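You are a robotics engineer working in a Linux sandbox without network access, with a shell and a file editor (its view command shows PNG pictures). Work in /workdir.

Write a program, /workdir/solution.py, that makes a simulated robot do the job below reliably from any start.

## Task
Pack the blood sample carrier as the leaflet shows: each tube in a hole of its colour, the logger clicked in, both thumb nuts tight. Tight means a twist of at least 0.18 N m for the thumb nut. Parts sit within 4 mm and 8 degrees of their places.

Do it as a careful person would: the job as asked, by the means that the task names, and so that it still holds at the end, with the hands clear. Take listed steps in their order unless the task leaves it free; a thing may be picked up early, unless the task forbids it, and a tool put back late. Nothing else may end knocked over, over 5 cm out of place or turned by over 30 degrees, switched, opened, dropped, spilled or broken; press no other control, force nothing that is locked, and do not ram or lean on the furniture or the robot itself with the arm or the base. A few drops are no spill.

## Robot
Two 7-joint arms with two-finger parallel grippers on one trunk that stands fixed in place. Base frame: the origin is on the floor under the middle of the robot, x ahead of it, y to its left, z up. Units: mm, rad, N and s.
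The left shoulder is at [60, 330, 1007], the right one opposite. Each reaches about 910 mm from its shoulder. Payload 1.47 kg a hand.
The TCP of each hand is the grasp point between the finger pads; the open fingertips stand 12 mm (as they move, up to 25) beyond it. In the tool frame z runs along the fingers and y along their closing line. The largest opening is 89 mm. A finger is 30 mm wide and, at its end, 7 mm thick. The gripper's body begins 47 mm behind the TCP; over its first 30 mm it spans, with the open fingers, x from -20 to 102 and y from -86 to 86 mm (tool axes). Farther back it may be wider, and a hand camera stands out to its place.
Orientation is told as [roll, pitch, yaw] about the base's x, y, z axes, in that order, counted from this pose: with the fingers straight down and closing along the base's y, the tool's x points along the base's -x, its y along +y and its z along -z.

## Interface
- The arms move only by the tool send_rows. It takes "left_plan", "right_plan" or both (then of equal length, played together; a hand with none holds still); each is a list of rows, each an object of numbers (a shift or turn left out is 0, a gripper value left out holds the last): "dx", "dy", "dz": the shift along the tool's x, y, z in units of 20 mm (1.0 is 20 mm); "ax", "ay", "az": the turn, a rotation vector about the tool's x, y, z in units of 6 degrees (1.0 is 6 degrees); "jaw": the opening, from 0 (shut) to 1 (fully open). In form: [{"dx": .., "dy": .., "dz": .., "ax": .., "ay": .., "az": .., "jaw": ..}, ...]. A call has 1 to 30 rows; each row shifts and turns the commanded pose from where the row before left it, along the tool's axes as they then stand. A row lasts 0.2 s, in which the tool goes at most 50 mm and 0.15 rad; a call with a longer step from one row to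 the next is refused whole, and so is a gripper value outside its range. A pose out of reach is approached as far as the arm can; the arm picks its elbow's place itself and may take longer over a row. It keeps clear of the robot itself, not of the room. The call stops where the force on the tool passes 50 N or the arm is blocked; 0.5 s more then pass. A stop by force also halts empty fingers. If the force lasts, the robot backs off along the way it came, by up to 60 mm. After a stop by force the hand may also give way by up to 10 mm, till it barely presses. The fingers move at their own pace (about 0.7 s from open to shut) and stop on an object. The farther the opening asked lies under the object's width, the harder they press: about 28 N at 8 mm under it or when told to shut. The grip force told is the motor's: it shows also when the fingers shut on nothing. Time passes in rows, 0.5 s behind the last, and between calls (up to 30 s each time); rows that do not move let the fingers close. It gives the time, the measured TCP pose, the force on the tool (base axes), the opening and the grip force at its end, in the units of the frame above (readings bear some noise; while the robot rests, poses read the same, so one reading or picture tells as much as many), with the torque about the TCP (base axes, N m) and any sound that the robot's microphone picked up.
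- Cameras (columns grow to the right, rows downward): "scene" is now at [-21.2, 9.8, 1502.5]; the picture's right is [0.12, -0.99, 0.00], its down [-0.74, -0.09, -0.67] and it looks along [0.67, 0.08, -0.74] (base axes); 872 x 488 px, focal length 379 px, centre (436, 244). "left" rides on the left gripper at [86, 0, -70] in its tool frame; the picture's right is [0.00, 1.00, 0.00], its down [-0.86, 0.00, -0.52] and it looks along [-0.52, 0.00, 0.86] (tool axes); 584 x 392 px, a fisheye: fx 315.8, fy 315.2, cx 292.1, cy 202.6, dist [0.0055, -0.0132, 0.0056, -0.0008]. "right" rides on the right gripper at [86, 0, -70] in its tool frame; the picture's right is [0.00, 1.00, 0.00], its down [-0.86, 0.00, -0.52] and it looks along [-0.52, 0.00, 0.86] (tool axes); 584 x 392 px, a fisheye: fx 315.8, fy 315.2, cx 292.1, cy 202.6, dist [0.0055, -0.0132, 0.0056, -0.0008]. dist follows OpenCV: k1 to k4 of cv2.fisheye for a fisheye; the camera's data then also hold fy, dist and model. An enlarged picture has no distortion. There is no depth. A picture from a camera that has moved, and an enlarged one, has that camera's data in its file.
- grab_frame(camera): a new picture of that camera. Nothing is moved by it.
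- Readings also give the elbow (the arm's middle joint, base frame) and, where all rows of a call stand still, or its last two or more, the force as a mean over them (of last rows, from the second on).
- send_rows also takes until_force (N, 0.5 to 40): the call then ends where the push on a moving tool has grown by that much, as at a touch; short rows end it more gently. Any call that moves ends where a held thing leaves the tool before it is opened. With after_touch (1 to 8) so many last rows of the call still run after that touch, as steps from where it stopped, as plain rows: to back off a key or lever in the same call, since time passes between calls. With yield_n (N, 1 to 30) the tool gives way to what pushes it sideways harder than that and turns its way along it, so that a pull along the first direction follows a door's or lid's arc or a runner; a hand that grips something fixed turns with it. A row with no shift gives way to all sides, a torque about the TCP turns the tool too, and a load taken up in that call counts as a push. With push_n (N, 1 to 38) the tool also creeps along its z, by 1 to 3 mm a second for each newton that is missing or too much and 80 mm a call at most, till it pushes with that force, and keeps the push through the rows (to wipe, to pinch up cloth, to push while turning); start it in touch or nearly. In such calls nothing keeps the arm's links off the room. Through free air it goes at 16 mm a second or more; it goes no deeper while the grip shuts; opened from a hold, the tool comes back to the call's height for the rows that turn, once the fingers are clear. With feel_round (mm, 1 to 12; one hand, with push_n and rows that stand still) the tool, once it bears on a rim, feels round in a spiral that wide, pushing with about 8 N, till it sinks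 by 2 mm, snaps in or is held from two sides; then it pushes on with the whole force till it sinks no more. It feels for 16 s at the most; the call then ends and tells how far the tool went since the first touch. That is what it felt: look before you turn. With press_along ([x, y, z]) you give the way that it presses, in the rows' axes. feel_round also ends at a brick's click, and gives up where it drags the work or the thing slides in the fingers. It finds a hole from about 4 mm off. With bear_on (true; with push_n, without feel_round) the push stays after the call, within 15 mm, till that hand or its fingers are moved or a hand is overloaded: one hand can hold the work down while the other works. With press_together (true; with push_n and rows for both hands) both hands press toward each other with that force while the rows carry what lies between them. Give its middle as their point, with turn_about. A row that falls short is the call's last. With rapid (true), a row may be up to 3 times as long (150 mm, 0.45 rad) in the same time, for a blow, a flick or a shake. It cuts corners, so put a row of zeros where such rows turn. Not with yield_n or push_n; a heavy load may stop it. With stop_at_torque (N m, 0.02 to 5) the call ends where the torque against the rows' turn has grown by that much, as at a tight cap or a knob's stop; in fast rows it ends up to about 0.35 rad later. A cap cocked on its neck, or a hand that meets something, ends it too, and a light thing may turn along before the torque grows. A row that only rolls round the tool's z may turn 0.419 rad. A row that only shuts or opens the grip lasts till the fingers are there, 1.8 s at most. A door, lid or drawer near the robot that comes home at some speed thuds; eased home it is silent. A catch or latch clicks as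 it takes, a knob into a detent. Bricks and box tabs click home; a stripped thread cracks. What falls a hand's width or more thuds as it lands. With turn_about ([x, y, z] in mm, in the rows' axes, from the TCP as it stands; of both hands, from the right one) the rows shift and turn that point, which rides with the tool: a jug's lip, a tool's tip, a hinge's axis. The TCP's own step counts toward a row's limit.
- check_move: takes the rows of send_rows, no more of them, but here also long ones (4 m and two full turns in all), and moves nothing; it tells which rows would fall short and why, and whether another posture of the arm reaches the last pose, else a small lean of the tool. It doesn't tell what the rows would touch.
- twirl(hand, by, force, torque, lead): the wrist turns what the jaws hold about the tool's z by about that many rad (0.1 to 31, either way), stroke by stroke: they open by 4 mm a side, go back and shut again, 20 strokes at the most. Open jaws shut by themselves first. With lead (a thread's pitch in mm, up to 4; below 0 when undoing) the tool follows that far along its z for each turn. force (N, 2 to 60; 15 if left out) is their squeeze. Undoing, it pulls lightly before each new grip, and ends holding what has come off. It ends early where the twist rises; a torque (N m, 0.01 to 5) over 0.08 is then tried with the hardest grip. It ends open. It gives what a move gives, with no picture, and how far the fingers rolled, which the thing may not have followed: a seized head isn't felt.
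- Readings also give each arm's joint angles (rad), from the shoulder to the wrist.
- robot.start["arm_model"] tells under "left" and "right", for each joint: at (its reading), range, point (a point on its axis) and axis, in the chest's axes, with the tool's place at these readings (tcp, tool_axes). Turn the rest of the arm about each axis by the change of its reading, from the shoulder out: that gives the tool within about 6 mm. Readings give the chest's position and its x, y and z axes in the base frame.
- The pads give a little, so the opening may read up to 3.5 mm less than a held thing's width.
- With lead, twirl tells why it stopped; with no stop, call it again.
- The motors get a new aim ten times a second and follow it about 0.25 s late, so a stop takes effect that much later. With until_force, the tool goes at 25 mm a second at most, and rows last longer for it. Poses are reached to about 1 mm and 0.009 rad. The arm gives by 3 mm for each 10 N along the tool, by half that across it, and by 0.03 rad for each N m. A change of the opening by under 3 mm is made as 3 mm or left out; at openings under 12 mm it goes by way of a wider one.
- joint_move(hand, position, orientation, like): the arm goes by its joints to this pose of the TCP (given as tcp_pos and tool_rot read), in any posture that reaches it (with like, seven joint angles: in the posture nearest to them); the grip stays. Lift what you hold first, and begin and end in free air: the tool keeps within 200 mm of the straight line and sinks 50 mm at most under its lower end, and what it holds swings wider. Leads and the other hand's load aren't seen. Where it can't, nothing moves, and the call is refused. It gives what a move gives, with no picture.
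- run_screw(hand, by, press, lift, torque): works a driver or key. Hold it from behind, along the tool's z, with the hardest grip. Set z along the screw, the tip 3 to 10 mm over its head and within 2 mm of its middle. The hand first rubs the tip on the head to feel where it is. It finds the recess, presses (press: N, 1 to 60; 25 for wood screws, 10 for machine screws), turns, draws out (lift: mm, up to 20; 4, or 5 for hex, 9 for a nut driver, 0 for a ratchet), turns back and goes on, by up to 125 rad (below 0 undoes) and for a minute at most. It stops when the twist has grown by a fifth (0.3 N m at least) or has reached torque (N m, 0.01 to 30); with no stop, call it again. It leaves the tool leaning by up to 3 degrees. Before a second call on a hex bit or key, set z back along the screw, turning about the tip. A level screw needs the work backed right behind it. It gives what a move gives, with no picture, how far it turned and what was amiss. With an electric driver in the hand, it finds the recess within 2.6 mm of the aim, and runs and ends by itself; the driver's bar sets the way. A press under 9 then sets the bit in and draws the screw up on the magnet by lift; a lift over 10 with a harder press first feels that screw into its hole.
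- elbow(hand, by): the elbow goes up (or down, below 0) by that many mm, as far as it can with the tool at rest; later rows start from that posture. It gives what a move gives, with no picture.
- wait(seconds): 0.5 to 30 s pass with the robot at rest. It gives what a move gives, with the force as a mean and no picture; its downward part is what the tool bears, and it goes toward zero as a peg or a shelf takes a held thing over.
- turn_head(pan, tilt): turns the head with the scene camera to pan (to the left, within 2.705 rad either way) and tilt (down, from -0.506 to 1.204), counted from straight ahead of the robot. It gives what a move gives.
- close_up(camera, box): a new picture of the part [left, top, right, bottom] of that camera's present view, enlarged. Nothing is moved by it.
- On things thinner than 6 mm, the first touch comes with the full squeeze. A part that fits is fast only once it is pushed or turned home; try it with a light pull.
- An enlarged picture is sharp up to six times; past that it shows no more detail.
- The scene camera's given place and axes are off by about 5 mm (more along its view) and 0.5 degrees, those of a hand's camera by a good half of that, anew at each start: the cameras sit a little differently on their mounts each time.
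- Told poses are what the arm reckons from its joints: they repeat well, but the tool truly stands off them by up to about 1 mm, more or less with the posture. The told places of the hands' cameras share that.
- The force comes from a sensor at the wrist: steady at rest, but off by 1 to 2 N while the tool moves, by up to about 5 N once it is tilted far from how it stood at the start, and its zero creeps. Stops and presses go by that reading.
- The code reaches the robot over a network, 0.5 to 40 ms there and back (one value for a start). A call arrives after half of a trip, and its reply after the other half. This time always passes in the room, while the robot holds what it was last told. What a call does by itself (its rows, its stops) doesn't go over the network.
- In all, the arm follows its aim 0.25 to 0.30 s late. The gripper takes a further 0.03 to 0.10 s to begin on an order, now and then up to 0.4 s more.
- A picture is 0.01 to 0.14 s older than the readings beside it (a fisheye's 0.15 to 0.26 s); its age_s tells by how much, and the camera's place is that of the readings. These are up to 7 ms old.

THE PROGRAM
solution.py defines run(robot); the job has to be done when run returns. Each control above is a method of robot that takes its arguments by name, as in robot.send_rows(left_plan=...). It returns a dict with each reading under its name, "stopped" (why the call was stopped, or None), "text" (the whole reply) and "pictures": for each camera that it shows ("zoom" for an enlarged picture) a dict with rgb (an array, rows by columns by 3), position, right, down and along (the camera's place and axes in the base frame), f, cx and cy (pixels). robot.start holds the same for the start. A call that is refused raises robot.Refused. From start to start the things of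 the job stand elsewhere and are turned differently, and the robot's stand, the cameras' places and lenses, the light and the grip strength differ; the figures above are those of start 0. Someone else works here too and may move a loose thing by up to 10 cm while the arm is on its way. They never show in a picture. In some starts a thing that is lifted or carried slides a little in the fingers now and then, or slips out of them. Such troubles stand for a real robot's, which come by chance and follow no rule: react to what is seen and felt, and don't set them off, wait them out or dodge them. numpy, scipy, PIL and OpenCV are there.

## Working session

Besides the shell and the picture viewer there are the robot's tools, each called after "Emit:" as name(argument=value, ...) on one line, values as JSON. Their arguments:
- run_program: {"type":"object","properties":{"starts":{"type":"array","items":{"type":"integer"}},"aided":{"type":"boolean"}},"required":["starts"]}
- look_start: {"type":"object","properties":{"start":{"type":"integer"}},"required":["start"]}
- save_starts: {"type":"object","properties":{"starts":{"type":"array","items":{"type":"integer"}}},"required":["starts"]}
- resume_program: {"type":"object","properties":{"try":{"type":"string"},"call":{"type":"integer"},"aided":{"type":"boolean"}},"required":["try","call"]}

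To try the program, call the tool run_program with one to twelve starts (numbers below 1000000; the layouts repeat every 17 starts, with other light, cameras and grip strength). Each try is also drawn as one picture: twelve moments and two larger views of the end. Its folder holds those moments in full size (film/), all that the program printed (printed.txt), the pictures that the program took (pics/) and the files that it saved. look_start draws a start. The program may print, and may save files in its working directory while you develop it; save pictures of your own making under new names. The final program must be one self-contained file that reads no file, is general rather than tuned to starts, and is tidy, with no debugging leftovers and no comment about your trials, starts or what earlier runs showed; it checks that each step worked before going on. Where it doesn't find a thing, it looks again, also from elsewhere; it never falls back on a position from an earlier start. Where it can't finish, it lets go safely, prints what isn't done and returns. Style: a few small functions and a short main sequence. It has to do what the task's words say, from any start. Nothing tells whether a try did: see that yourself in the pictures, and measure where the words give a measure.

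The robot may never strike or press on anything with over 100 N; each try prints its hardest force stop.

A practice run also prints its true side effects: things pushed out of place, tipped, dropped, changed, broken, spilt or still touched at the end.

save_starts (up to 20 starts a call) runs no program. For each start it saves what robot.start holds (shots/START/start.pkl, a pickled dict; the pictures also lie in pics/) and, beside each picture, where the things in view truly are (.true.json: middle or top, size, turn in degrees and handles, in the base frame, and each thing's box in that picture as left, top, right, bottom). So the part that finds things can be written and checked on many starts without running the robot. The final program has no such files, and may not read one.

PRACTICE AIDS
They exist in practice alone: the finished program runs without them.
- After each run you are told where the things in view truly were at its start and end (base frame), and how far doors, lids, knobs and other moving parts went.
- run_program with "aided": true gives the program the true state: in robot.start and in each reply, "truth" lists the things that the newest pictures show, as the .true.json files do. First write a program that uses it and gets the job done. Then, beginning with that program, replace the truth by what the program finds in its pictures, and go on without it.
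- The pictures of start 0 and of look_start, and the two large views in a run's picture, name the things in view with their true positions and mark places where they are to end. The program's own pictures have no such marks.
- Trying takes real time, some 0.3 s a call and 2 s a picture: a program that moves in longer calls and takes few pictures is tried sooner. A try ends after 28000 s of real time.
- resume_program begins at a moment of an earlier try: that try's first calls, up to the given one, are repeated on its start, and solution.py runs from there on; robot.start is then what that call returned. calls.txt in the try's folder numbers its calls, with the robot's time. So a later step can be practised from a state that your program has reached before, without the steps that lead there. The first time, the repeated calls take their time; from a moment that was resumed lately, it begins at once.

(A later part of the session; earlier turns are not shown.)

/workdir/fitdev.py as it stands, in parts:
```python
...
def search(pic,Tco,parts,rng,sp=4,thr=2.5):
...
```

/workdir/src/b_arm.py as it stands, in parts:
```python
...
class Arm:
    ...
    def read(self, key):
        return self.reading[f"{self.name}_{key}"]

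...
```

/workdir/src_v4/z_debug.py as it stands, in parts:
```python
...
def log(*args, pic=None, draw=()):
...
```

Emit:
run_program(starts=[144,145,146,147,148,149,150,151,152,153,154,155])

```text
start 144: the program ran to its end; ended at 975 s after 785 calls; force stops 0; side effects: none; picture: runs/058_start144/film.png
truly, at the start (base frame, mm): sample carrier middle [612.0, -96.0, 803.0], turned -91.0 degrees; white tube rack middle [732.0, 83.0, 761.0], turned -174.0 degrees; carrier lid middle [775.0, -351.0, 796.0], turned 0.0 degrees; purple sample tube middle [649.0, 206.0, 788.0], turned -97.0 degrees; purple sample tube middle [682.0, 162.0, 788.0], turned -97.0 degrees; red sample tube middle [658.0, 286.0, 788.0], turned -47.0 degrees; red sample tube middle [691.0, 241.0, 788.0], turned -47.0 degrees; yellow sample tube middle [644.0, 167.0, 788.0], turned -122.0 degrees; yellow sample tube middle [696.0, 281.0, 788.0], turned -122.0 degrees; green sample tube middle [653.0, 246.0, 788.0], turned -72.0 degrees; green sample tube middle [686.0, 202.0, 788.0], turned -72.0 degrees; cool pack middle [516.0, -277.0, 784.0], turned -100.0 degrees; cool pack middle [581.0, -359.0, 784.0], turned 64.0 degrees; temperature logger middle [575.0, 131.0, 782.0], turned -81.0 degrees; thumb nut middle [713.0, -160.0, 749.0], turned 155.0 degrees; thumb nut middle [798.0, 232.0, 749.0], turned -90.0 degrees
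truly, at the end (base frame, mm): sample carrier middle [612.0, -96.0, 803.0], turned -91.0 degrees; white tube rack middle [589.0, -95.0, 773.0], turned -91.0 degrees; carrier lid middle [613.0, -95.0, 822.0], turned 89.0 degrees; purple sample tube middle [605.0, -47.0, 802.0], turned -149.0 degrees; purple sample tube middle [576.0, -47.0, 802.0], turned -99.0 degrees; red sample tube middle [604.0, -79.0, 802.0], turned -138.0 degrees; red sample tube middle [576.0, -79.0, 802.0], turned -44.0 degrees; yellow sample tube middle [576.0, -110.0, 802.0], turned -108.0 degrees; yellow sample tube middle [603.0, -111.0, 802.0], turned 150.0 degrees; green sample tube middle [603.0, -144.0, 802.0], turned -160.0 degrees; green sample tube middle [575.0, -143.0, 802.0], turned -64.0 degrees; cool pack middle [648.0, -43.0, 796.0], turned -91.0 degrees; cool pack middle [646.0, -149.0, 796.0], turned 89.0 degrees; temperature logger middle [646.0, -97.0, 794.0], turned -91.0 degrees; thumb nut middle [741.0, -199.0, 749.0], turned 155.0 degrees; thumb nut middle [798.0, 232.0, 749.0], turned -90.0 degrees
Trouble (put in a cool pack): stopped in row 5 (right hand): the held thing left the tool; the commanded pose is now the measured one
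Trouble (put on the lid): the lid does not show in its seat
Trouble (put on the lid): the carrier does not show
Trouble (put on the lid): the carrier does not show
Trouble (put on the lid): the lid does not go in
Trouble (put on the lid): the lid is not where it was
Trouble (put on the lid): no lid found
Not done: put on the lid; put on a thumb nut; put on a thumb nut; tighten a thumb nut; tighten a thumb nut

start 145: the program ran to its end; ended at 1109 s after 707 calls; force stops 0; side effects: none; picture: runs/058_start145/film.png
truly, at the start (base frame, mm): sample carrier middle [697.0, 102.0, 803.0], turned -69.0 degrees; white tube rack middle [565.0, 403.0, 761.0], turned -108.0 degrees; carrier lid middle [722.0, -181.0, 796.0], turned -78.0 degrees; purple sample tube middle [694.0, 321.0, 788.0], turned -64.0 degrees; purple sample tube middle [746.0, 302.0, 788.0], turned -64.0 degrees; red sample tube middle [660.0, 394.0, 788.0], turned -14.0 degrees; red sample tube middle [711.0, 374.0, 788.0], turned -14.0 degrees; yellow sample tube middle [712.0, 285.0, 788.0], turned -89.0 degrees; yellow sample tube middle [694.0, 410.0, 788.0], turned -89.0 degrees; green sample tube middle [677.0, 357.0, 788.0], turned -39.0 degrees; green sample tube middle [729.0, 338.0, 788.0], turned -39.0 degrees; cool pack middle [553.0, -89.0, 784.0], turned -10.0 degrees; cool pack middle [562.0, -184.0, 784.0], turned -147.0 degrees; temperature logger middle [562.0, 183.0, 782.0], turned -59.0 degrees; thumb nut middle [558.0, 124.0, 749.0], turned 156.0 degrees; thumb nut middle [574.0, -299.0, 749.0], turned 179.0 degrees
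truly, at the end (base frame, mm): sample carrier middle [694.0, 100.0, 803.0], turned -70.0 degrees; white tube rack middle [673.0, 93.0, 773.0], turned -70.0 degrees; carrier lid middle [694.0, 101.0, 822.0], turned -70.0 degrees; purple sample tube middle [669.0, 143.0, 802.0], turned -135.0 degrees; purple sample tube middle [643.0, 133.0, 802.0], turned -74.0 degrees; red sample tube middle [681.0, 113.0, 802.0], turned -113.0 degrees; red sample tube middle [654.0, 103.0, 802.0], turned -23.0 degrees; yellow sample tube middle [692.0, 83.0, 802.0], turned -159.0 degrees; yellow sample tube middle [665.0, 73.0, 802.0], turned -70.0 degrees; green sample tube middle [676.0, 43.0, 802.0], turned -27.0 degrees; green sample tube middle [703.0, 53.0, 802.0], turned -110.0 degrees; cool pack middle [708.0, 161.0, 796.0], turned 110.0 degrees; cool pack middle [744.0, 62.0, 796.0], turned -70.0 degrees; temperature logger middle [726.0, 112.0, 794.0], turned -70.0 degrees; thumb nut middle [662.0, 189.0, 860.0], turned 111.0 degrees; thumb nut middle [726.0, 12.0, 860.0], turned 138.0 degrees
The carrier is packed.

start 146: the program ran to its end; ended at 1242 s after 774 calls; force stops 0; side effects: none; picture: runs/058_start146/film.png
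truly, at the start (base frame, mm): sample carrier middle [719.0, -93.0, 803.0], turned -102.0 degrees; white tube rack middle [603.0, 176.0, 761.0], turned 111.0 degrees; carrier lid middle [691.0, -330.0, 796.0], turned 23.0 degrees; purple sample tube middle [715.0, 143.0, 788.0], turned -100.0 degrees; purple sample tube middle [745.0, 97.0, 788.0], turned -100.0 degrees; red sample tube middle [729.0, 222.0, 788.0], turned -50.0 degrees; red sample tube middle [759.0, 175.0, 788.0], turned -50.0 degrees; yellow sample tube middle [707.0, 103.0, 788.0], turned -125.0 degrees; yellow sample tube middle [766.0, 215.0, 788.0], turned -125.0 degrees; green sample tube middle [722.0, 182.0, 788.0], turned -75.0 degrees; green sample tube middle [752.0, 136.0, 788.0], turned -75.0 degrees; cool pack middle [626.0, -497.0, 784.0], turned -174.0 degrees; cool pack middle [550.0, -161.0, 784.0], turned -17.0 degrees; temperature logger middle [597.0, 52.0, 782.0], turned -91.0 degrees; thumb nut middle [603.0, -71.0, 749.0], turned -164.0 degrees; thumb nut middle [540.0, 63.0, 749.0], turned -166.0 degrees
truly, at the end (base frame, mm): sample carrier middle [718.0, -92.0, 803.0], turned -101.0 degrees; white tube rack middle [696.0, -88.0, 773.0], turned -101.0 degrees; carrier lid middle [719.0, -92.0, 822.0], turned 79.0 degrees; purple sample tube middle [691.0, -38.0, 802.0], turned -107.0 degrees; purple sample tube middle [719.0, -44.0, 802.0], turned -111.0 degrees; red sample tube middle [713.0, -75.0, 802.0], turned -34.0 degrees; red sample tube middle [685.0, -70.0, 802.0], turned -54.0 degrees; yellow sample tube middle [706.0, -105.0, 802.0], turned -76.0 degrees; yellow sample tube middle [679.0, -101.0, 802.0], turned -135.0 degrees; green sample tube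 middle [701.0, -137.0, 802.0], turned -77.0 degrees; green sample tube middle [673.0, -132.0, 802.0], turned -56.0 degrees; cool pack middle [742.0, -150.0, 796.0], turned -101.0 degrees; cool pack middle [761.0, -46.0, 796.0], turned -101.0 degrees; temperature logger middle [751.0, -98.0, 794.0], turned -101.0 degrees; thumb nut middle [700.0, -184.0, 860.0], turned 148.0 degrees; thumb nut middle [735.0, 1.0, 860.0], turned -179.0 degrees
Trouble (look over the bench): the right arm cannot reach there
The carrier is packed.

start 147: the program ran to its end; ended at 1067 s after 670 calls; force stops 0; side effects: none; picture: runs/058_start147/film.png
truly, at the start (base frame, mm): sample carrier middle [675.0, -106.0, 803.0], turned -89.0 degrees; white tube rack middle [579.0, 150.0, 761.0], turned -92.0 degrees; carrier lid middle [650.0, -356.0, 796.0], turned 91.0 degrees; purple sample tube middle [667.0, 135.0, 788.0], turned -82.0 degrees; purple sample tube middle [710.0, 101.0, 788.0], turned -82.0 degrees; red sample tube middle [656.0, 214.0, 788.0], turned -32.0 degrees; red sample tube middle [700.0, 180.0, 788.0], turned -32.0 degrees; yellow sample tube middle [673.0, 95.0, 788.0], turned -107.0 degrees; yellow sample tube middle [694.0, 220.0, 788.0], turned -107.0 degrees; green sample tube middle [662.0, 175.0, 788.0], turned -57.0 degrees; green sample tube middle [705.0, 140.0, 788.0], turned -57.0 degrees; cool pack middle [544.0, -237.0, 784.0], turned 116.0 degrees; cool pack middle [545.0, -478.0, 784.0], turned -90.0 degrees; temperature logger middle [558.0, -3.0, 782.0], turned -91.0 degrees; thumb nut middle [566.0, -59.0, 749.0], turned 85.0 degrees; thumb nut middle [531.0, -324.0, 749.0], turned -67.0 degrees
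truly, at the end (base frame, mm): sample carrier middle [674.0, -106.0, 803.0], turned -89.0 degrees; white tube rack middle [651.0, -106.0, 773.0], turned -89.0 degrees; carrier lid middle [674.0, -107.0, 822.0], turned 91.0 degrees; purple sample tube middle [637.0, -58.0, 802.0], turned -76.0 degrees; purple sample tube middle [665.0, -58.0, 802.0], turned -140.0 degrees; red sample tube middle [666.0, -90.0, 802.0], turned -121.0 degrees; red sample tube middle [638.0, -90.0, 802.0], turned -84.0 degrees; yellow sample tube middle [666.0, -122.0, 802.0], turned -44.0 degrees; yellow sample tube middle [638.0, -122.0, 802.0], turned -168.0 degrees; green sample tube middle [666.0, -153.0, 802.0], turned 3.0 degrees; green sample tube middle [638.0, -155.0, 802.0], turned -58.0 degrees; cool pack middle [709.0, -159.0, 796.0], turned 91.0 degrees; cool pack middle [707.0, -52.0, 796.0], turned -89.0 degrees; temperature logger middle [708.0, -105.0, 794.0], turned -90.0 degrees; thumb nut middle [675.0, -200.0, 860.0], turned 16.0 degrees; thumb nut middle [672.0, -12.0, 860.0], turned -75.0 degrees
The carrier is packed.

start 148: the program ran to its end; ended at 1119 s after 916 calls; force stops 0; side effects: sc logger on the floor; picture: runs/058_start148/film.png
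truly, at the start (base frame, mm): sample carrier middle [660.0, 27.0, 803.0], turned -91.0 degrees; white tube rack middle [549.0, 295.0, 761.0], turned -91.0 degrees; carrier lid middle [753.0, -288.0, 796.0], turned 148.0 degrees; purple sample tube middle [661.0, 255.0, 788.0], turned -79.0 degrees; purple sample tube middle [706.0, 222.0, 788.0], turned -79.0 degrees; red sample tube middle [646.0, 333.0, 788.0], turned -29.0 degrees; red sample tube middle [691.0, 301.0, 788.0], turned -29.0 degrees; yellow sample tube middle [669.0, 215.0, 788.0], turned -104.0 degrees; yellow sample tube middle [684.0, 340.0, 788.0], turned -104.0 degrees; green sample tube middle [654.0, 294.0, 788.0], turned -54.0 degrees; green sample tube middle [699.0, 262.0, 788.0], turned -54.0 degrees; cool pack middle [797.0, 126.0, 784.0], turned -96.0 degrees; cool pack middle [546.0, -140.0, 784.0], turned -140.0 degrees; temperature logger middle [563.0, 147.0, 782.0], turned -75.0 degrees; thumb nut middle [522.0, -245.0, 749.0], turned -57.0 degrees; thumb nut middle [550.0, 59.0, 749.0], turned -142.0 degrees
truly, at the end (base frame, mm): sample carrier middle [660.0, 27.0, 803.0], turned -91.0 degrees; white tube rack middle [637.0, 27.0, 773.0], turned -91.0 degrees; carrier lid middle [753.0, -288.0, 796.0], turned 148.0 degrees; purple sample tube middle [652.0, 76.0, 802.0], turned -109.0 degrees; purple sample tube middle [623.0, 75.0, 802.0], turned -82.0 degrees; red sample tube middle [623.0, 43.0, 802.0], turned -20.0 degrees; red sample tube middle [651.0, 44.0, 802.0], turned -106.0 degrees; yellow sample tube middle [622.0, 11.0, 802.0], turned -105.0 degrees; yellow sample tube middle [651.0, 11.0, 802.0], turned 155.0 degrees; green sample tube middle [622.0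, -20.0, 802.0], turned -60.0 degrees; green sample tube middle [651.0, -21.0, 802.0], turned -132.0 degrees; cool pack middle [694.0, -26.0, 796.0], turned -91.0 degrees; cool pack middle [695.0, 80.0, 796.0], turned -91.0 degrees; temperature logger middle [229.0, -462.0, 13.0], turned 23.0 degrees; thumb nut middle [522.0, -245.0, 749.0], turned -57.0 degrees; thumb nut middle [556.0, 54.0, 749.0], turned -148.0 degrees
Trouble (put in the rack): stopped in row 5 (left hand): the held thing left the tool; the commanded pose is now the measured one
Trouble (put in the logger): no logger found
Trouble (put in the logger): no logger found
Trouble (put in the logger): no logger found
Trouble (put in the logger): no logger found
Trouble (put in the logger): no logger found
Trouble (put in the logger): no logger found
Not done: put in the logger; click the logger in; put on the lid; put on a thumb nut; put on a thumb nut; tighten a thumb nut; tighten a thumb nut

start 149: the program ran to its end; ended at 625 s after 507 calls; force stops 0; side effects: none; picture: runs/058_start149/film.png
truly, at the start (base frame, mm): sample carrier middle [697.0, -50.0, 803.0], turned 116.0 degrees; white tube rack middle [575.0, 196.0, 761.0], turned 107.0 degrees; carrier lid middle [747.0, -318.0, 796.0], turned -94.0 degrees; purple sample tube middle [690.0, 187.0, 788.0], turned -76.0 degrees; purple sample tube middle [737.0, 157.0, 788.0], turned -76.0 degrees; red sample tube middle [671.0, 264.0, 788.0], turned -26.0 degrees; red sample tube middle [717.0, 235.0, 788.0], turned -26.0 degrees; yellow sample tube middle [700.0, 148.0, 788.0], turned -101.0 degrees; yellow sample tube middle [707.0, 273.0, 788.0], turned -101.0 degrees; green sample tube middle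 [680.0, 225.0, 788.0], turned -51.0 degrees; green sample tube middle [727.0, 196.0, 788.0], turned -51.0 degrees; cool pack middle [540.0, -243.0, 784.0], turned 121.0 degrees; cool pack middle [626.0, -403.0, 784.0], turned 9.0 degrees; temperature logger middle [556.0, 7.0, 782.0], turned -113.0 degrees; thumb nut middle [530.0, 82.0, 749.0], turned 65.0 degrees; thumb nut middle [624.0, -222.0, 749.0], turned 103.0 degrees
truly, at the end (base frame, mm): sample carrier middle [697.0, -50.0, 803.0], turned 116.0 degrees; white tube rack middle [717.0, -40.0, 773.0], turned 116.0 degrees; carrier lid middle [727.0, -361.0, 796.0], turned -95.0 degrees; purple sample tube middle [750.0, -78.0, 802.0], turned -86.0 degrees; purple sample tube middle [725.0, -89.0, 802.0], turned -108.0 degrees; red sample tube middle [711.0, -60.0, 802.0], turned -90.0 degrees; red sample tube middle [736.0, -48.0, 802.0], turned -26.0 degrees; yellow sample tube middle [722.0, -19.0, 802.0], turned -110.0 degrees; yellow sample tube middle [698.0, -31.0, 802.0], turned -165.0 degrees; green sample tube middle [709.0, 9.0, 802.0], turned -19.0 degrees; green sample tube middle [684.0, -2.0, 802.0], turned -114.0 degrees; cool pack middle [690.0, -111.0, 796.0], turned 116.0 degrees; cool pack middle [626.0, -403.0, 784.0], turned 9.0 degrees; temperature logger middle [556.0, 7.0, 782.0], turned -113.0 degrees; thumb nut middle [530.0, 82.0, 749.0], turned 65.0 degrees; thumb nut middle [624.0, -222.0, 749.0], turned 103.0 degrees
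Trouble (put in a cool pack): the fingers met something at the cool pack
Trouble (put in a cool pack): the fingers met something at the cool pack
Trouble (put in a cool pack): the fingers met something at the cool pack
Trouble (put in a cool pack): the fingers met something at the cool pack
Trouble (put in a cool pack): the fingers met something at the cool pack
Trouble (put in a cool pack): the fingers met something at the cool pack
Not done: put in a cool pack; put in the logger; click the logger in; put on the lid; put on a thumb nut; put on a thumb nut; tighten a thumb nut; tighten a thumb nut

start 150: the program ran to its end; ended at 1172 s after 747 calls; force stops 0; side effects: none; picture: runs/058_start150/film.png
truly, at the start (base frame, mm): sample carrier middle [675.0, 88.0, 803.0], turned -92.0 degrees; white tube rack middle [639.0, 327.0, 761.0], turned 63.0 degrees; carrier lid middle [663.0, -157.0, 796.0], turned -88.0 degrees; purple sample tube middle [740.0, 307.0, 788.0], turned -92.0 degrees; purple sample tube middle [777.0, 265.0, 788.0], turned -92.0 degrees; red sample tube middle [744.0, 387.0, 788.0], turned -42.0 degrees; red sample tube middle [780.0, 345.0, 788.0], turned -42.0 degrees; yellow sample tube middle [739.0, 267.0, 788.0], turned -117.0 degrees; yellow sample tube middle [782.0, 385.0, 788.0], turned -117.0 degrees; green sample tube middle [742.0, 347.0, 788.0], turned -67.0 degrees; green sample tube middle [778.0, 305.0, 788.0], turned -67.0 degrees; cool pack middle [549.0, -16.0, 784.0], turned -153.0 degrees; cool pack middle [547.0, -123.0, 784.0], turned 106.0 degrees; temperature logger middle [525.0, 62.0, 782.0], turned -111.0 degrees; thumb nut middle [781.0, 113.0, 749.0], turned -143.0 degrees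; thumb nut middle [607.0, -311.0, 749.0], turned 23.0 degrees
truly, at the end (base frame, mm): sample carrier middle [674.0, 88.0, 803.0], turned -92.0 degrees; white tube rack middle [653.0, 89.0, 773.0], turned -92.0 degrees; carrier lid middle [675.0, 89.0, 822.0], turned -92.0 degrees; purple sample tube middle [669.0, 137.0, 802.0], turned -62.0 degrees; purple sample tube middle [641.0, 138.0, 802.0], turned -96.0 degrees; red sample tube middle [668.0, 104.0, 802.0], turned -134.0 degrees; red sample tube middle [639.0, 105.0, 802.0], turned -50.0 degrees; yellow sample tube middle [667.0, 72.0, 802.0], turned 148.0 degrees; yellow sample tube middle [639.0, 73.0, 802.0], turned -113.0 degrees; green sample tube middle [666.0, 41.0, 802.0], turned -162.0 degrees; green sample tube middle [637.0, 42.0, 802.0], turned -70.0 degrees; cool pack middle [711.0, 140.0, 796.0], turned -92.0 degrees; cool pack middle [707.0, 35.0, 796.0], turned 88.0 degrees; temperature logger middle [708.0, 87.0, 794.0], turned -92.0 degrees; thumb nut middle [677.0, 182.0, 860.0], turned 92.0 degrees; thumb nut middle [672.0, -6.0, 860.0], turned 31.0 degrees
Trouble (make the thumb nuts reachable): the thumb nut is not where it was
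The carrier is packed.

start 151: the program ran to its end; ended at 1402 s after 889 calls; force stops 0; side effects: none; picture: runs/058_start151/film.png
truly, at the start (base frame, mm): sample carrier middle [730.0, -61.0, 803.0], turned -107.0 degrees; white tube rack middle [609.0, 286.0, 761.0], turned 86.0 degrees; carrier lid middle [753.0, -349.0, 796.0], turned 170.0 degrees; purple sample tube middle [722.0, 213.0, 788.0], turned -69.0 degrees; purple sample tube middle [772.0, 190.0, 788.0], turned -69.0 degrees; red sample tube middle [693.0, 288.0, 788.0], turned -19.0 degrees; red sample tube middle [743.0, 264.0, 788.0], turned -19.0 degrees; yellow sample tube middle [736.0, 176.0, 788.0], turned -94.0 degrees; yellow sample tube middle [729.0, 302.0, 788.0], turned -94.0 degrees; green sample tube middle [707.0, 251.0, 788.0], turned -44.0 degrees; green sample tube middle [757.0, 227.0, 788.0], turned -44.0 degrees; cool pack middle [589.0, -105.0, 784.0], turned -29.0 degrees; cool pack middle [589.0, -230.0, 784.0], turned -106.0 degrees; temperature logger middle [530.0, 76.0, 782.0], turned -108.0 degrees; thumb nut middle [588.0, -341.0, 749.0], turned 1.0 degrees; thumb nut middle [550.0, -160.0, 749.0], turned -3.0 degrees
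truly, at the end (base frame, mm): sample carrier middle [735.0, -51.0, 803.0], turned -109.0 degrees; white tube rack middle [714.0, -44.0, 773.0], turned -109.0 degrees; carrier lid middle [734.0, -50.0, 822.0], turned -109.0 degrees; purple sample tube middle [743.0, -2.0, 802.0], turned -116.0 degrees; purple sample tube middle [717.0, 7.0, 802.0], turned -84.0 degrees; red sample tube middle [733.0, -32.0, 802.0], turned -42.0 degrees; red sample tube middle [706.0, -24.0, 802.0], turned -8.0 degrees; yellow sample tube middle [696.0, -54.0, 802.0], turned -105.0 degrees; yellow sample tube middle [723.0, -63.0, 802.0], turned -107.0 degrees; green sample tube middle [686.0, -84.0, 802.0], turned -64.0 degrees; green sample tube middle [712.0, -93.0, 802.0], turned -65.0 degrees; cool pack middle [750.0, -112.0, 796.0], turned -109.0 degrees; cool pack middle [783.0, -12.0, 796.0], turned -108.0 degrees; temperature logger middle [767.0, -62.0, 794.0], turned -108.0 degrees; thumb nut middle [705.0, -140.0, 860.0], turned -19.0 degrees; thumb nut middle [765.0, 38.0, 860.0], turned 7.0 degrees
Trouble (put in the rack): stopped in row 1 (left hand): the held thing left the tool; the commanded pose is now the measured one
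Trouble (put in a purple tube): stopped in row 5 (left hand): the held thing left the tool; the commanded pose is now the measured one
Trouble (put on a thumb nut): the thumb nut does not show in its seat
The carrier is packed.

start 152: the program ran to its end; ended at 1204 s after 759 calls; force stops 0; side effects: none; picture: runs/058_start152/film.png
truly, at the start (base frame, mm): sample carrier middle [725.0, 94.0, 803.0], turned -99.0 degrees; white tube rack middle [564.0, 338.0, 761.0], turned 72.0 degrees; carrier lid middle [757.0, -190.0, 796.0], turned 89.0 degrees; purple sample tube middle [695.0, 313.0, 788.0], turned -97.0 degrees; purple sample tube middle [728.0, 268.0, 788.0], turned -97.0 degrees; red sample tube middle [704.0, 392.0, 788.0], turned -47.0 degrees; red sample tube middle [738.0, 348.0, 788.0], turned -47.0 degrees; yellow sample tube middle [691.0, 273.0, 788.0], turned -122.0 degrees; yellow sample tube middle [742.0, 388.0, 788.0], turned -122.0 degrees; green sample tube middle [700.0, 352.0, 788.0], turned -72.0 degrees; green sample tube middle [733.0, 308.0, 788.0], turned -72.0 degrees; cool pack middle [562.0, -13.0, 784.0], turned -15.0 degrees; cool pack middle [655.0, -85.0, 784.0], turned 119.0 degrees; temperature logger middle [579.0, 186.0, 782.0], turned -83.0 degrees; thumb nut middle [548.0, 113.0, 749.0], turned -22.0 degrees; thumb nut middle [570.0, -306.0, 749.0], turned 85.0 degrees
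truly, at the end (base frame, mm): sample carrier middle [722.0, 94.0, 803.0], turned -100.0 degrees; white tube rack middle [701.0, 99.0, 773.0], turned -100.0 degrees; carrier lid middle [722.0, 94.0, 822.0], turned 80.0 degrees; purple sample tube middle [695.0, 149.0, 802.0], turned -108.0 degrees; purple sample tube middle [723.0, 144.0, 802.0], turned -74.0 degrees; red sample tube middle [717.0, 112.0, 802.0], turned -55.0 degrees; red sample tube middle [690.0, 117.0, 802.0], turned -53.0 degrees; yellow sample tube middle [684.0, 86.0, 802.0], turned -133.0 degrees; yellow sample tube middle [711.0, 80.0, 802.0], turned -129.0 degrees; green sample tube middle [679.0, 54.0, 802.0], turned -75.0 degrees; green sample tube middle [706.0, 49.0, 802.0], turned -76.0 degrees; cool pack middle [765.0, 141.0, 796.0], turned 80.0 degrees; cool pack middle [746.0, 36.0, 796.0], turned 80.0 degrees; temperature logger middle [756.0, 89.0, 794.0], turned -100.0 degrees; thumb nut middle [738.0, 187.0, 860.0], turned -38.0 degrees; thumb nut middle [706.0, 2.0, 860.0], turned 70.0 degrees
The carrier is packed.

start 153: the program ran to its end; ended at 1338 s after 811 calls; force stops 0; side effects: none; picture: runs/058_start153/film.png
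truly, at the start (base frame, mm): sample carrier middle [732.0, 102.0, 803.0], turned -106.0 degrees; white tube rack middle [687.0, 485.0, 761.0], turned 174.0 degrees; carrier lid middle [676.0, -179.0, 796.0], turned -95.0 degrees; purple sample tube middle [694.0, 307.0, 788.0], turned -89.0 degrees; purple sample tube middle [733.0, 268.0, 788.0], turned -89.0 degrees; red sample tube middle [692.0, 387.0, 788.0], turned -39.0 degrees; red sample tube middle [731.0, 348.0, 788.0], turned -39.0 degrees; yellow sample tube middle [695.0, 267.0, 788.0], turned -114.0 degrees; yellow sample tube middle [730.0, 388.0, 788.0], turned -114.0 degrees; green sample tube middle [693.0, 347.0, 788.0], turned -64.0 degrees; green sample tube middle [732.0, 308.0, 788.0], turned -64.0 degrees; cool pack middle [790.0, -83.0, 784.0], turned -69.0 degrees; cool pack middle [561.0, -113.0, 784.0], turned 114.0 degrees; temperature logger middle [578.0, 92.0, 782.0], turned -103.0 degrees; thumb nut middle [540.0, -240.0, 749.0], turned 73.0 degrees; thumb nut middle [526.0, 134.0, 749.0], turned -121.0 degrees
truly, at the end (base frame, mm): sample carrier middle [731.0, 103.0, 803.0], turned -107.0 degrees; white tube rack middle [710.0, 109.0, 773.0], turned -107.0 degrees; carrier lid middle [732.0, 103.0, 822.0], turned -107.0 degrees; purple sample tube middle [711.0, 160.0, 802.0], turned -108.0 degrees; purple sample tube middle [737.0, 151.0, 802.0], turned -72.0 degrees; red sample tube middle [728.0, 120.0, 802.0], turned 6.0 degrees; red sample tube middle [702.0, 129.0, 802.0], turned -57.0 degrees; yellow sample tube middle [719.0, 90.0, 802.0], turned -129.0 degrees; yellow sample tube middle [692.0, 98.0, 802.0], turned -129.0 degrees; green sample tube middle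 [683.0, 68.0, 802.0], turned -83.0 degrees; green sample tube middle [710.0, 60.0, 802.0], turned -88.0 degrees; cool pack middle [748.0, 42.0, 796.0], turned -106.0 degrees; cool pack middle [779.0, 144.0, 796.0], turned 73.0 degrees; temperature logger middle [764.0, 93.0, 794.0], turned -107.0 degrees; thumb nut middle [704.0, 13.0, 860.0], turned 116.0 degrees; thumb nut middle [758.0, 193.0, 860.0], turned -134.0 degrees
The carrier is packed.

start 154: the program ran to its end; ended at 1141 s after 720 calls; force stops 0; side effects: none; picture: runs/058_start154/film.png
truly, at the start (base frame, mm): sample carrier middle [702.0, -89.0, 803.0], turned -95.0 degrees; white tube rack middle [598.0, 179.0, 761.0], turned -78.0 degrees; carrier lid middle [691.0, -401.0, 796.0], turned 109.0 degrees; purple sample tube middle [685.0, 120.0, 788.0], turned -90.0 degrees; purple sample tube middle [723.0, 80.0, 788.0], turned -90.0 degrees; red sample tube middle [685.0, 200.0, 788.0], turned -40.0 degrees; red sample tube middle [723.0, 160.0, 788.0], turned -40.0 degrees; yellow sample tube middle [685.0, 80.0, 788.0], turned -115.0 degrees; yellow sample tube middle [723.0, 200.0, 788.0], turned -115.0 degrees; green sample tube middle [685.0, 160.0, 788.0], turned -65.0 degrees; green sample tube middle [723.0, 120.0, 788.0], turned -65.0 degrees; cool pack middle [562.0, -198.0, 784.0], turned -48.0 degrees; cool pack middle [555.0, -361.0, 784.0], turned 107.0 degrees; temperature logger middle [618.0, 59.0, 782.0], turned -79.0 degrees; thumb nut middle [797.0, 109.0, 749.0], turned 133.0 degrees; thumb nut middle [585.0, 2.0, 749.0], turned -46.0 degrees
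truly, at the end (base frame, mm): sample carrier middle [702.0, -89.0, 803.0], turned -95.0 degrees; white tube rack middle [680.0, -87.0, 773.0], turned -94.0 degrees; carrier lid middle [702.0, -88.0, 822.0], turned 85.0 degrees; purple sample tube middle [670.0, -38.0, 802.0], turned -96.0 degrees; purple sample tube middle [698.0, -40.0, 802.0], turned -93.0 degrees; red sample tube middle [695.0, -72.0, 802.0], turned -14.0 degrees; red sample tube middle [668.0, -69.0, 802.0], turned -49.0 degrees; yellow sample tube middle [693.0, -104.0, 802.0], turned -64.0 degrees; yellow sample tube middle [664.0, -102.0, 802.0], turned -116.0 degrees; green sample tube middle [691.0, -135.0, 802.0], turned -7.0 degrees; green sample tube middle [662.0, -134.0, 802.0], turned -74.0 degrees; cool pack middle [741.0, -39.0, 796.0], turned -95.0 degrees; cool pack middle [731.0, -145.0, 796.0], turned 86.0 degrees; temperature logger middle [735.0, -91.0, 794.0], turned -95.0 degrees; thumb nut middle [694.0, -182.0, 860.0], turned 64.0 degrees; thumb nut middle [709.0, 5.0, 860.0], turned -80.0 degrees
The carrier is packed.

start 155: the program ran to its end; ended at 1123 s after 724 calls; force stops 0; side effects: none; picture: runs/058_start155/film.png
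truly, at the start (base frame, mm): sample carrier middle [696.0, 58.0, 803.0], turned 3.0 degrees; white tube rack middle [576.0, 285.0, 761.0], turned -90.0 degrees; carrier lid middle [724.0, -228.0, 796.0], turned -109.0 degrees; purple sample tube middle [663.0, 355.0, 788.0], turned -105.0 degrees; purple sample tube middle [689.0, 306.0, 788.0], turned -105.0 degrees; red sample tube middle [684.0, 432.0, 788.0], turned -55.0 degrees; red sample tube middle [710.0, 384.0, 788.0], turned -55.0 degrees; yellow sample tube middle [652.0, 317.0, 788.0], turned -130.0 degrees; yellow sample tube middle [720.0, 422.0, 788.0], turned -130.0 degrees; green sample tube middle [673.0, 394.0, 788.0], turned -80.0 degrees; green sample tube middle [699.0, 345.0, 788.0], turned -80.0 degrees; cool pack middle [530.0, -28.0, 784.0], turned 107.0 degrees; cool pack middle [573.0, -277.0, 784.0], turned -120.0 degrees; temperature logger middle [675.0, 196.0, 782.0], turned -126.0 degrees; thumb nut middle [548.0, 151.0, 749.0], turned 126.0 degrees; thumb nut middle [547.0, -111.0, 749.0], turned 96.0 degrees
truly, at the end (base frame, mm): sample carrier middle [696.0, 59.0, 803.0], turned 3.0 degrees; white tube rack middle [697.0, 37.0, 773.0], turned 3.0 degrees; carrier lid middle [697.0, 58.0, 822.0], turned -177.0 degrees; purple sample tube middle [648.0, 48.0, 802.0], turned -137.0 degrees; purple sample tube middle [650.0, 20.0, 802.0], turned 167.0 degrees; red sample tube middle [680.0, 49.0, 802.0], turned -50.0 degrees; red sample tube middle [682.0, 22.0, 802.0], turned -51.0 degrees; yellow sample tube middle [712.0, 51.0, 802.0], turned -127.0 degrees; yellow sample tube middle [713.0, 24.0, 802.0], turned -135.0 degrees; green sample tube middle [746.0, 25.0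, 802.0], turned -76.0 degrees; green sample tube middle [745.0, 53.0, 802.0], turned -78.0 degrees; cool pack middle [642.0, 90.0, 796.0], turned 3.0 degrees; cool pack middle [747.0, 95.0, 796.0], turned -177.0 degrees; temperature logger middle [695.0, 93.0, 794.0], turned 3.0 degrees; thumb nut middle [790.0, 63.0, 860.0], turned 123.0 degrees; thumb nut middle [602.0, 54.0, 860.0], turned 67.0 degrees
The carrier is packed.
```

```bash
cd /workdir && sed -n '/put on the lid/,$p' runs/058_start144/log.txt | grep -v "^survey\|gap" | cut -c1-170 | head -24; echo; sed -n '/##### put in the rack/,/purple tube/p' runs/058_start148/log.txt | cut -c1-190 | grep -v "^survey"; grep -n "thud\|>>" runs/058_start148/log.txt | cut -c1-140
```

```text
##### put on the lid 516 
== lid right 1.74 width 14 lean 15.00 drop 0 [-0.2 0.8 0.8 1.4 -0.6 1.2 0.4] 
  at lid 0.87 <773.9 -351.2 740.0|-0.0 0.0 -0.2> #69
  at lid 0.86 <774.0 -351.0 740.0|0.0 0.0 -0.2> #70
  gripped 14.00 26.20 <-0.3 0.1 0.2|0.1 -0.1 0.1> 
  held 0.82 <-0.3 -1.0 0.8|-0.0 -0.1 -0.0> carrier 0.96 <611.2 -95.9 740.0|-0.0 -0.0 -91.3> #71
  placed 0.97 <-1.7 0.7 5.1|-0.1 0.2 -0.1> rival 0.97 <-1.7 0.7 5.1|-0.1 0.2 -0.1> #72
TROUBLE the lid does not show in its seat 
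##### put on the lid 548 
review 0.54 <606.0 -95.9 740.0|-0.0 -0.0 -91.3> <611.5 -95.8 740.0|-0.0 -0.0 -91.2> #73
review 0.54 <606.0 -95.9 740.0|-0.0 -0.0 -91.3> <611.5 -95.8 740.0|-0.0 -0.0 -91.2> #74
TROUBLE the carrier does not show 
##### put on the lid 558 
review 0.42 <604.8 -95.8 740.0|-0.0 -0.0 -91.3> <611.5 -95.8 740.0|-0.0 -0.0 -91.2> #75
review 0.42 <604.8 -95.8 740.0|-0.0 -0.0 -91.3> <611.5 -95.8 740.0|-0.0 -0.0 -91.2> #76
TROUBLE the carrier does not show 
##### put on the lid 568 
review 0.60 <605.8 -96.0 740.0|-0.0 -0.0 -91.3> <611.5 -95.8 740.0|-0.0 -0.0 -91.2> #77
review 0.60 <605.8 -96.0 740.0|-0.0 -0.0 -91.3> <611.5 -95.8 740.0|-0.0 -0.0 -91.2> #78
== lid right 0.96 width 76 lean 0.00 drop 0 [-0.5 -0.1 0.8 2.1 0.3 0.8 -0.7] 
  at lid 0.67 <612.4 -94.8 771.1|0.0 0.2 -91.3> #79
  at lid 0.66 <612.4 -94.6 771.1|0.0 0.2 -91.3> #80
  gripped 76.00 26.50 <-0.1 0.4 -0.2|0.2 0.1 0.1> 
  held 0.37 <5.8 -0.0 -4.7|0.2 -4.2 -0.4> carrier 0.67 <612.0 -96.1 740.0|-0.0 -0.0 -91.3> #81

##### put in the rack 76 
== rack left 2.76 width 56 lean 10.00 drop 0 [-0.4 0.1 0.1 1.7 0.1 1.2 -0.4] 
  at rack 1.00 <548.1 295.2 740.0|0.0 0.0 -91.4> #9
  at rack 1.00 <548.2 294.9 740.0|0.0 0.0 -91.4> #10
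  gripped 56.00 27.10 <0.1 -0.4 -0.1|-0.1 -0.0 0.1> 
   >> 133.30 ['stopped in row 5 (left hand): the held thing left the tool; the commanded pose is now the measured one'] 
TROUBLE stopped in row 5 (left hand): the held thing left the tool; the commanded pose is now the measured one 
   >> 134.30 ['heard: thud, thud, thud'] 
##### put in the rack 96 
review 0.98 <659.6 26.4 740.0|0.0 0.0 -90.7> <659.5 26.6 740.0|0.0 -0.0 -90.8> #11
review 0.98 <659.6 26.4 740.0|0.0 0.0 -90.7> <659.5 26.6 740.0|0.0 -0.0 -90.8> #12
  placed 0.08 <-1.1 0.2 1.3|-0.0 -0.1 -0.3> rival 0.09 <8.6 0.6 22.6|1.3 -8.5 -5.4> #13
gone logger <562.0 147.0 740.0|-0.0 0.0 106.4> 
found rack 0 0.95 <547.7 142.8 740.0|0.0 -0.0 -111.1> 
== rack right 2.32 width 56 lean 10.00 drop 0 [0.1 0.0 0.3 1.5 -0.2 1.2 0.4] 
  at rack 1.00 <547.7 143.0 740.0|0.0 0.0 -111.2> #18
  at rack 1.00 <547.7 142.9 740.0|-0.0 -0.0 -111.2> #19
  gripped 56.00 27.00 <0.0 0.3 0.3|0.2 0.1 -0.1> 
  held 1.00 <0.4 0.3 -0.5|-0.0 -0.0 0.1> carrier 0.93 <659.7 27.0 739.9|-0.0 -0.0 -90.8> #20
    gap [-0.2 0.4 16.2] [0.003 -0.003 -0.001] [0.3, -0.5, -0.4] 
    gap [0.6 0.4 0.8] [0.001 -0.003 -0.003] [0.4, -0.5, 2.7] 
  placed 1.00 <-0.3 0.5 0.1|-0.0 -0.1 -0.2> rival 1.00 <-0.2 0.5 0.1|-0.1 -0.2 -0.2> #21
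##### put in a purple tube 152 
49:   >> 133.30 ['stopped in row 5 (left hand): the held thing left the tool; the commanded pose is now the measured one'] 
51:   >> 134.30 ['heard: thud, thud, thud'] 
```

View /workdir/runs/058_start148/film.png

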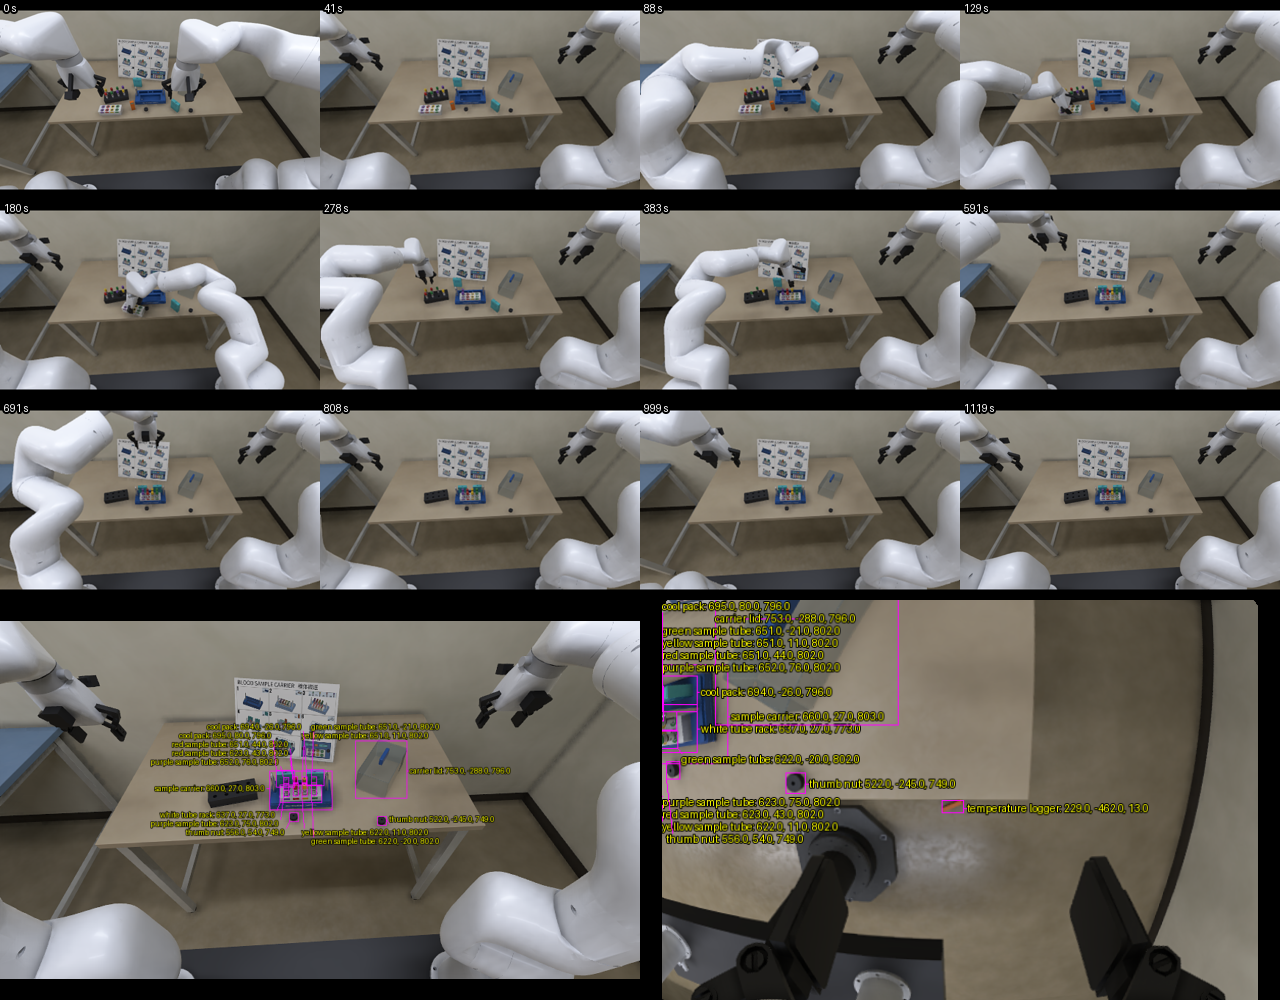

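```bash
cd /workdir && show(){ grep -n "" runs/$1/calls.txt | awk -v t=$2 '{print}' | grep -B4 -A1 " $2" | cut -c1-${3:-200}; echo; }; head -3 runs/058_start148/calls.txt | cut -c1-200; show 058_start148 133.3; grep -h ">>.*left the tool" runs/058_start151/log.txt runs/058_start144/log.txt | cut -c1-60;  sed -n '/##### put in the rack/,/##### put in a red/p' runs/058_start151/log.txt | cut -c1-150 | grep -v "^survey\|review\|  at \|gap"
```

```text
1 6.7 s send_rows
2 10.2 s send_rows
3 14.6 s joint_move
89:89 127.8 s send_rows
90:90 128.9 s send_rows
91:91 130.5 s send_rows
92:92 131.6 s send_rows
93:93 133.3 s send_rows
94:94 134.3 s send_rows

   >> 140.80 ['stopped in row 1 (left hand): the held thing 
   >> 324.20 ['stopped in row 5 (left hand): the held thing 
   >> 530.50 ['stopped in row 5 (right hand): the held thing
##### put in the rack 76 
detour <560.0 180.0 740.0|0.0 0.0 180.0> 
== rack left 2.34 width 56 lean 5.00 drop 0 [-0.2 0.1 -0.2 1.7 0.1 1.2 -0.4] 
  gripped 56.00 27.20 <0.1 0.2 0.4|0.2 -0.2 0.2> 
   >> 140.80 ['stopped in row 1 (left hand): the held thing left the tool; the commanded pose is now the measured one'] 
TROUBLE stopped in row 1 (left hand): the held thing left the tool; the commanded pose is now the measured one 
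##### put in the rack 95 
  placed 0.05 <1.0 -0.2 0.5|0.0 0.1 -1.2> rival 0.07 <2.1 -1.2 21.7|-0.2 -1.8 -3.9> #13
found rack 0 0.90 <607.7 288.3 740.0|0.0 -0.0 85.9> 
detour <560.0 180.0 740.0|0.0 0.0 180.0> 
== rack left 2.16 width 56 lean 5.00 drop 0 [-0.2 0.1 -0.1 1.7 0.1 1.2 -0.4] 
  gripped 56.00 27.20 <-0.2 0.2 -0.3|0.1 -0.0 0.0> 
== rack right 2.41 width 56 lean 15.00 drop 0 [-0.5 0.0 0.1 1.7 0.1 1.2 -0.4] 
  gripped 56.00 26.70 <-0.2 0.1 -0.6|0.3 -0.0 0.1> 
  held 1.00 <-0.5 0.9 -0.5|-0.0 -0.1 0.1> carrier 0.96 <730.6 -62.3 740.1|0.0 0.0 -107.7> #22
  placed 1.00 <-0.2 0.2 0.3|-0.1 -0.1 -0.1> rival 1.00 <-0.2 0.1 0.3|-0.2 -0.1 -0.2> #23
##### put in a purple tube 182 
== purple tube left 2.64 width 16 lean 25.00 drop 0 [-0.1 0.1 -0.2 1.7 0.1 1.2 -0.4] 
  gripped 16.00 26.30 <-0.2 0.1 0.0|0.0 0.0 -0.1> 
  held 0.96 <-0.3 0.7 -0.1|-0.1 -0.0 -0.1> carrier 0.97 <729.7 -61.9 739.9|0.0 0.0 -107.7> #26
  placed 1.00 <-0.7 0.5 0.4|0.0 -0.1 -0.0> rival 0 <0.2 -1.2 20.1|2.2 0.5 -0.6> #27
##### put in a purple tube 214 
== purple tube left 2.80 width 16 lean 20.00 drop 0 [0.4 0.8 0.1 1.3 -0.3 0.7 0.3] 
  gripped 16.00 25.60 <-0.1 -0.1 -0.4|-0.1 0.1 -0.3> 
   >> 324.20 ['stopped in row 5 (left hand): the held thing left the tool; the commanded pose is now the measured one'] 
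TROUBLE stopped in row 5 (left hand): the held thing left the tool; the commanded pose is now the measured one 
##### put in a purple tube 230 
  placed 0.22 <6.9 2.1 -2.1|-0.3 0.8 0.0> rival 0 <2.2 -2.3 34.8|1.1 1.8 0.2> #32
unfold [-1.7 0.3 1.5 1.7 -0.3 1.3 -0.1] 
found purple tube 0 0.93 <770.5 190.8 746.0|-0.0 -0.0 1.0> 
== purple tube left 2.92 width 16 lean 20.00 drop 0 [-0.2 0.1 -0.2 1.7 0.1 1.2 -0.4] 
  gripped 16.00 25.90 <0.3 0.2 0.4|0.1 0.1 0.2> 
  held 0.90 <-0.2 0.7 -0.2|-0.1 0.0 -0.1> carrier 0.98 <729.8 -61.8 739.9|0.0 0.0 -107.8> #39
  placed 1.00 <-0.6 0.1 -0.1|0.0 -0.1 -0.0> rival 0 <0.1 -1.1 35.4|2.7 0.1 0.2> #40
##### put in a red tube 294 
```

```bash
cd /workdir && grep -h -B3 -A2 "went since" runs/05[68]_*/log.txt | grep -v "held\|placed\|####" | sed 's/the commanded.*//; s/\] \[[^]]*\] \[/] [/' | cut -c1-130 | grep -v "^--" | head -90; head -30 runs/058_start146/log.txt | grep -v "^found\|^survey" | cut -c1-330
```

```text
    gap [-0.5 0.5 6.5] [-0.3, 0.3, 0.1] 
    gap [-0.3 -0.3 7.7] [-0.4, 0.2, -0.2] 
    gap [-0.5 -0.2 7.5] [-0.6, 0.1, -0.2] 
    gap [-1.9 0.6 -0.2] [0.3, -0.7, -0.3] 
    gap [0.3 0.1 7.9] [0.4, 0.3, -0.2] 
    gap [0.5 -0.1 6.9] [0.6, 0.4, -0.1] 
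    gap [-0.4 -0.0 0.2] [0.7, 0.2, 0.0] 
    gap [0.2 -0.2 6.8] [-0.9, 0.2, 0.5] 
    gap [-0.1 -0.1 6.5] [-1.1, 0.2, 0.3] 
    gap [-1.3 0.4 -0.3] [-0.6, 0.0, 0.7] 
    gap [-0.3 -0.2 6.8] [-1.7, 0.4, 0.6] 
    gap [-0.2 -0.4 6.8] [-0.8, -0.3, -0.1] 
    gap [-1.1 0.2 -0.8] [0.1, -0.3, -0.2] 
    gap [0.2 0.7 8.6] [0.7, -0.4, 0.7] 
    gap [0.3 0.0 8.4] [1.0, 0.2, 0.7] 
    gap [-2.3 -0.8 -0.4] [0.7, -0.2, 0.8] 
    gap [-0.5 -0.2 7.4] [0.0, 0.8, 0.1] 
    gap [-0.5 -0.1 6.7] [0.5, 0.4, -0.6] 
   >> 812.10 ['the left tool went since the first touch: [-7.3, -0.9, -0.7]'] 
    gap [-8.3 -1.7 -0.4] [6.7, -2.0, 2.7] 
    gap [0.2 0.2 7.6] [-0.8, -0.1, 0.0] 
    gap [-0.1 0.2 7.3] [-0.5, -0.1, 0.1] 
    gap [-1.6 -0.5 -1.0] [0.1, 1.1, 0.4] 
    gap [-0.1 0.0 7.0] [-0.4, -0.4, 0.3] 
    gap [-0.5 0.0 6.6] [-0.9, -0.7, 0.4] 
    gap [-1.9 -0.3 -0.9] [0.0, 0.4, 0.2] 
    gap [0.4 -0.2 8.7] [0.1, -0.4, 0.4] 
    gap [0.6 -0.4 8.6] [0.1, -0.4, 0.7] 
    gap [-1.4 -2.8 -0.5] [0.7, -1.5, 0.2] 
    gap [-0.1 -0.3 7.6] [-0.2, -0.4, -0.1] 
    gap [-0.1 -0.6 7.3] [-0.4, -0.8, 0.2] 
    gap [-0.4 -2.1 -0.9] [0.4, 0.5, 0.1] 
    gap [0.3 -0.3 4.6] [0.0, 0.5, 2.2] 
    gap [2.0 3.0 9.5] [0.9, 2.7, -6.3] 
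    gap [3.9 4.5 6.5] [1.8, 4.7, -3.5] 
    gap [6.4 8.1 -0.7] [-1.6, 2.0, -4.0] 
    gap [-0.0 0.2 7.0] [-0.5, 0.0, 0.1] 
    gap [-0.2 0.2 6.8] [-0.5, 0.2, 0.1] 
    gap [-1.4 0.3 -0.9] [0.3, 0.3, 0.0] 
    gap [0.2 0.2 7.0] [-0.4, -0.2, 0.3] 
    gap [-0.1 0.0 6.6] [-0.3, -0.2, 0.0] 
    gap [-0.8 -0.3 -0.6] [0.2, 0.4, 0.0] 
##### look over the bench 0 
   >> 62.90 ["right hand out of reach, approached as far as the arm can: row 1 (row 1: the arm can't take that pose from this posture; short by 9.0 mm and 0.07 rad)"] 
TROUBLE the right arm cannot reach there 
##### look over the bench 40 
calibrated right 0.98 [-1.7 2.6 -3.2] [0.005 -0.003 0.007] <719.2 -94.1 739.0|-0.0 0.0 -101.9> 
calibrated left 0.98 [-2.3 4.4 -9.8] [0.002 0.004 -0.012] <718.7 -92.7 738.8|-0.0 0.0 -101.5> 
```

```bash
cd /workdir && grep -B12 -A6 "TROUBLE the thumb nut does not show" runs/058_start151/log.txt | cut -c1-330; python3 - <<'E'
import glob,re,numpy as np
rows=[]
for f in sorted(glob.glob('runs/04[05]_*/log.txt')+glob.glob('runs/05[68]_*/log.txt')):
    if '112' in f: continue
    t=open(f).read()
    for seg in t.split('#####'):
        if seg.startswith(' put on a thumb') and 'gap' in seg:
            lean=float(re.search(r'lean ([\d.]+)',seg)[1]); g=[float(x.split()[2]) for x in re.findall(r'gap \[(.*?)\]',seg)]
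            rows.append((lean,g[0],'went since' in seg))
r=np.array(rows,float)
for l in np.unique(r[:,0]): s=r[r[:,0]==l]; print(l,len(s),'caught',(s[:,1]>6.5).sum(),'feel',s[:,2].sum())
E
```

```text
  at thumb nut 1.00 <548.7 -161.6 740.0|0.0 -0.0 -58.2> #82
  at thumb nut 0.98 <548.0 -162.1 740.0|-0.0 -0.0 -58.2> #83
  gripped 28.00 24.30 <-0.7 -0.2 -0.2|-0.3 0.0 -0.4> 
  held 1.00 <0.3 0.5 0.1|-0.1 0.3 -0.0> carrier 0.89 <731.5 -62.3 740.0|0.0 0.0 -107.7> #84
    gap [0.3 -0.2 7.4] [-0.004 -0.007 -0.004] [-0.6, 0.3, 2.7] 
    gap [0.3 -0.3 4.6] [-0.003 -0.011 -0.002] [0.0, 0.5, 2.2] 
    gap [0.3 -0.3 4.6] [-0.003 -0.011 -0.002] [0.0, 0.5, 2.2] 
    gap [2.0 3.0 9.5] [0.004 0.001 0.001] [0.9, 2.7, -6.3] 
    gap [3.9 4.5 6.5] [-0.002 -0.004 0.002] [1.8, 4.7, -3.5] 
   >> 879.40 ['the left tool went since the first touch: [-0.5, 0.6, -0.1]', 'stopped in row 3 (left hand): it sank and bears again, or is held from two sides; the commanded pose is now the measured one'] 
    gap [6.4 8.1 -0.7] [-0.009 -0.028 -0.008] [-1.6, 2.0, -4.0] 
  placed 0.20 <1.2 -0.1 -0.1|-0.0 0.0 -0.0> rival 1.00 <-9.3 3.5 1.9|-4.1 -0.2 -2.6> #85
TROUBLE the thumb nut does not show in its seat 
##### put on a thumb nut 660 
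review 0.74 <734.1 -52.4 766.0|0.0 0.0 -109.0> <730.0 -62.3 766.0|0.0 0.0 -107.6> #86
review 0.74 <734.1 -52.4 766.0|0.0 0.0 -109.0> <730.0 -62.3 766.0|0.0 0.0 -107.6> #87
  placed 0.86 <-0.4 1.2 -1.9|0.0 -0.0 -0.0> rival 0.89 <-0.4 1.3 -2.3|0.0 -1.5 0.8> #88
##### put on a thumb nut 670 
== thumb nut right 1.33 width 28 lean 5.00 drop 0 [0.1 0.4 0.3 1.6 0.1 0.9 -0.6] 
0.0 7 caught 6 feel 5.0
5.0 11 caught 8 feel 5.0
10.0 14 caught 10 feel 7.0
15.0 14 caught 6 feel 3.0
20.0 17 caught 8 feel 5.0
25.0 14 caught 6 feel 2.0
30.0 6 caught 2 feel 1.0
35.0 1 caught 0 feel 0.0
```

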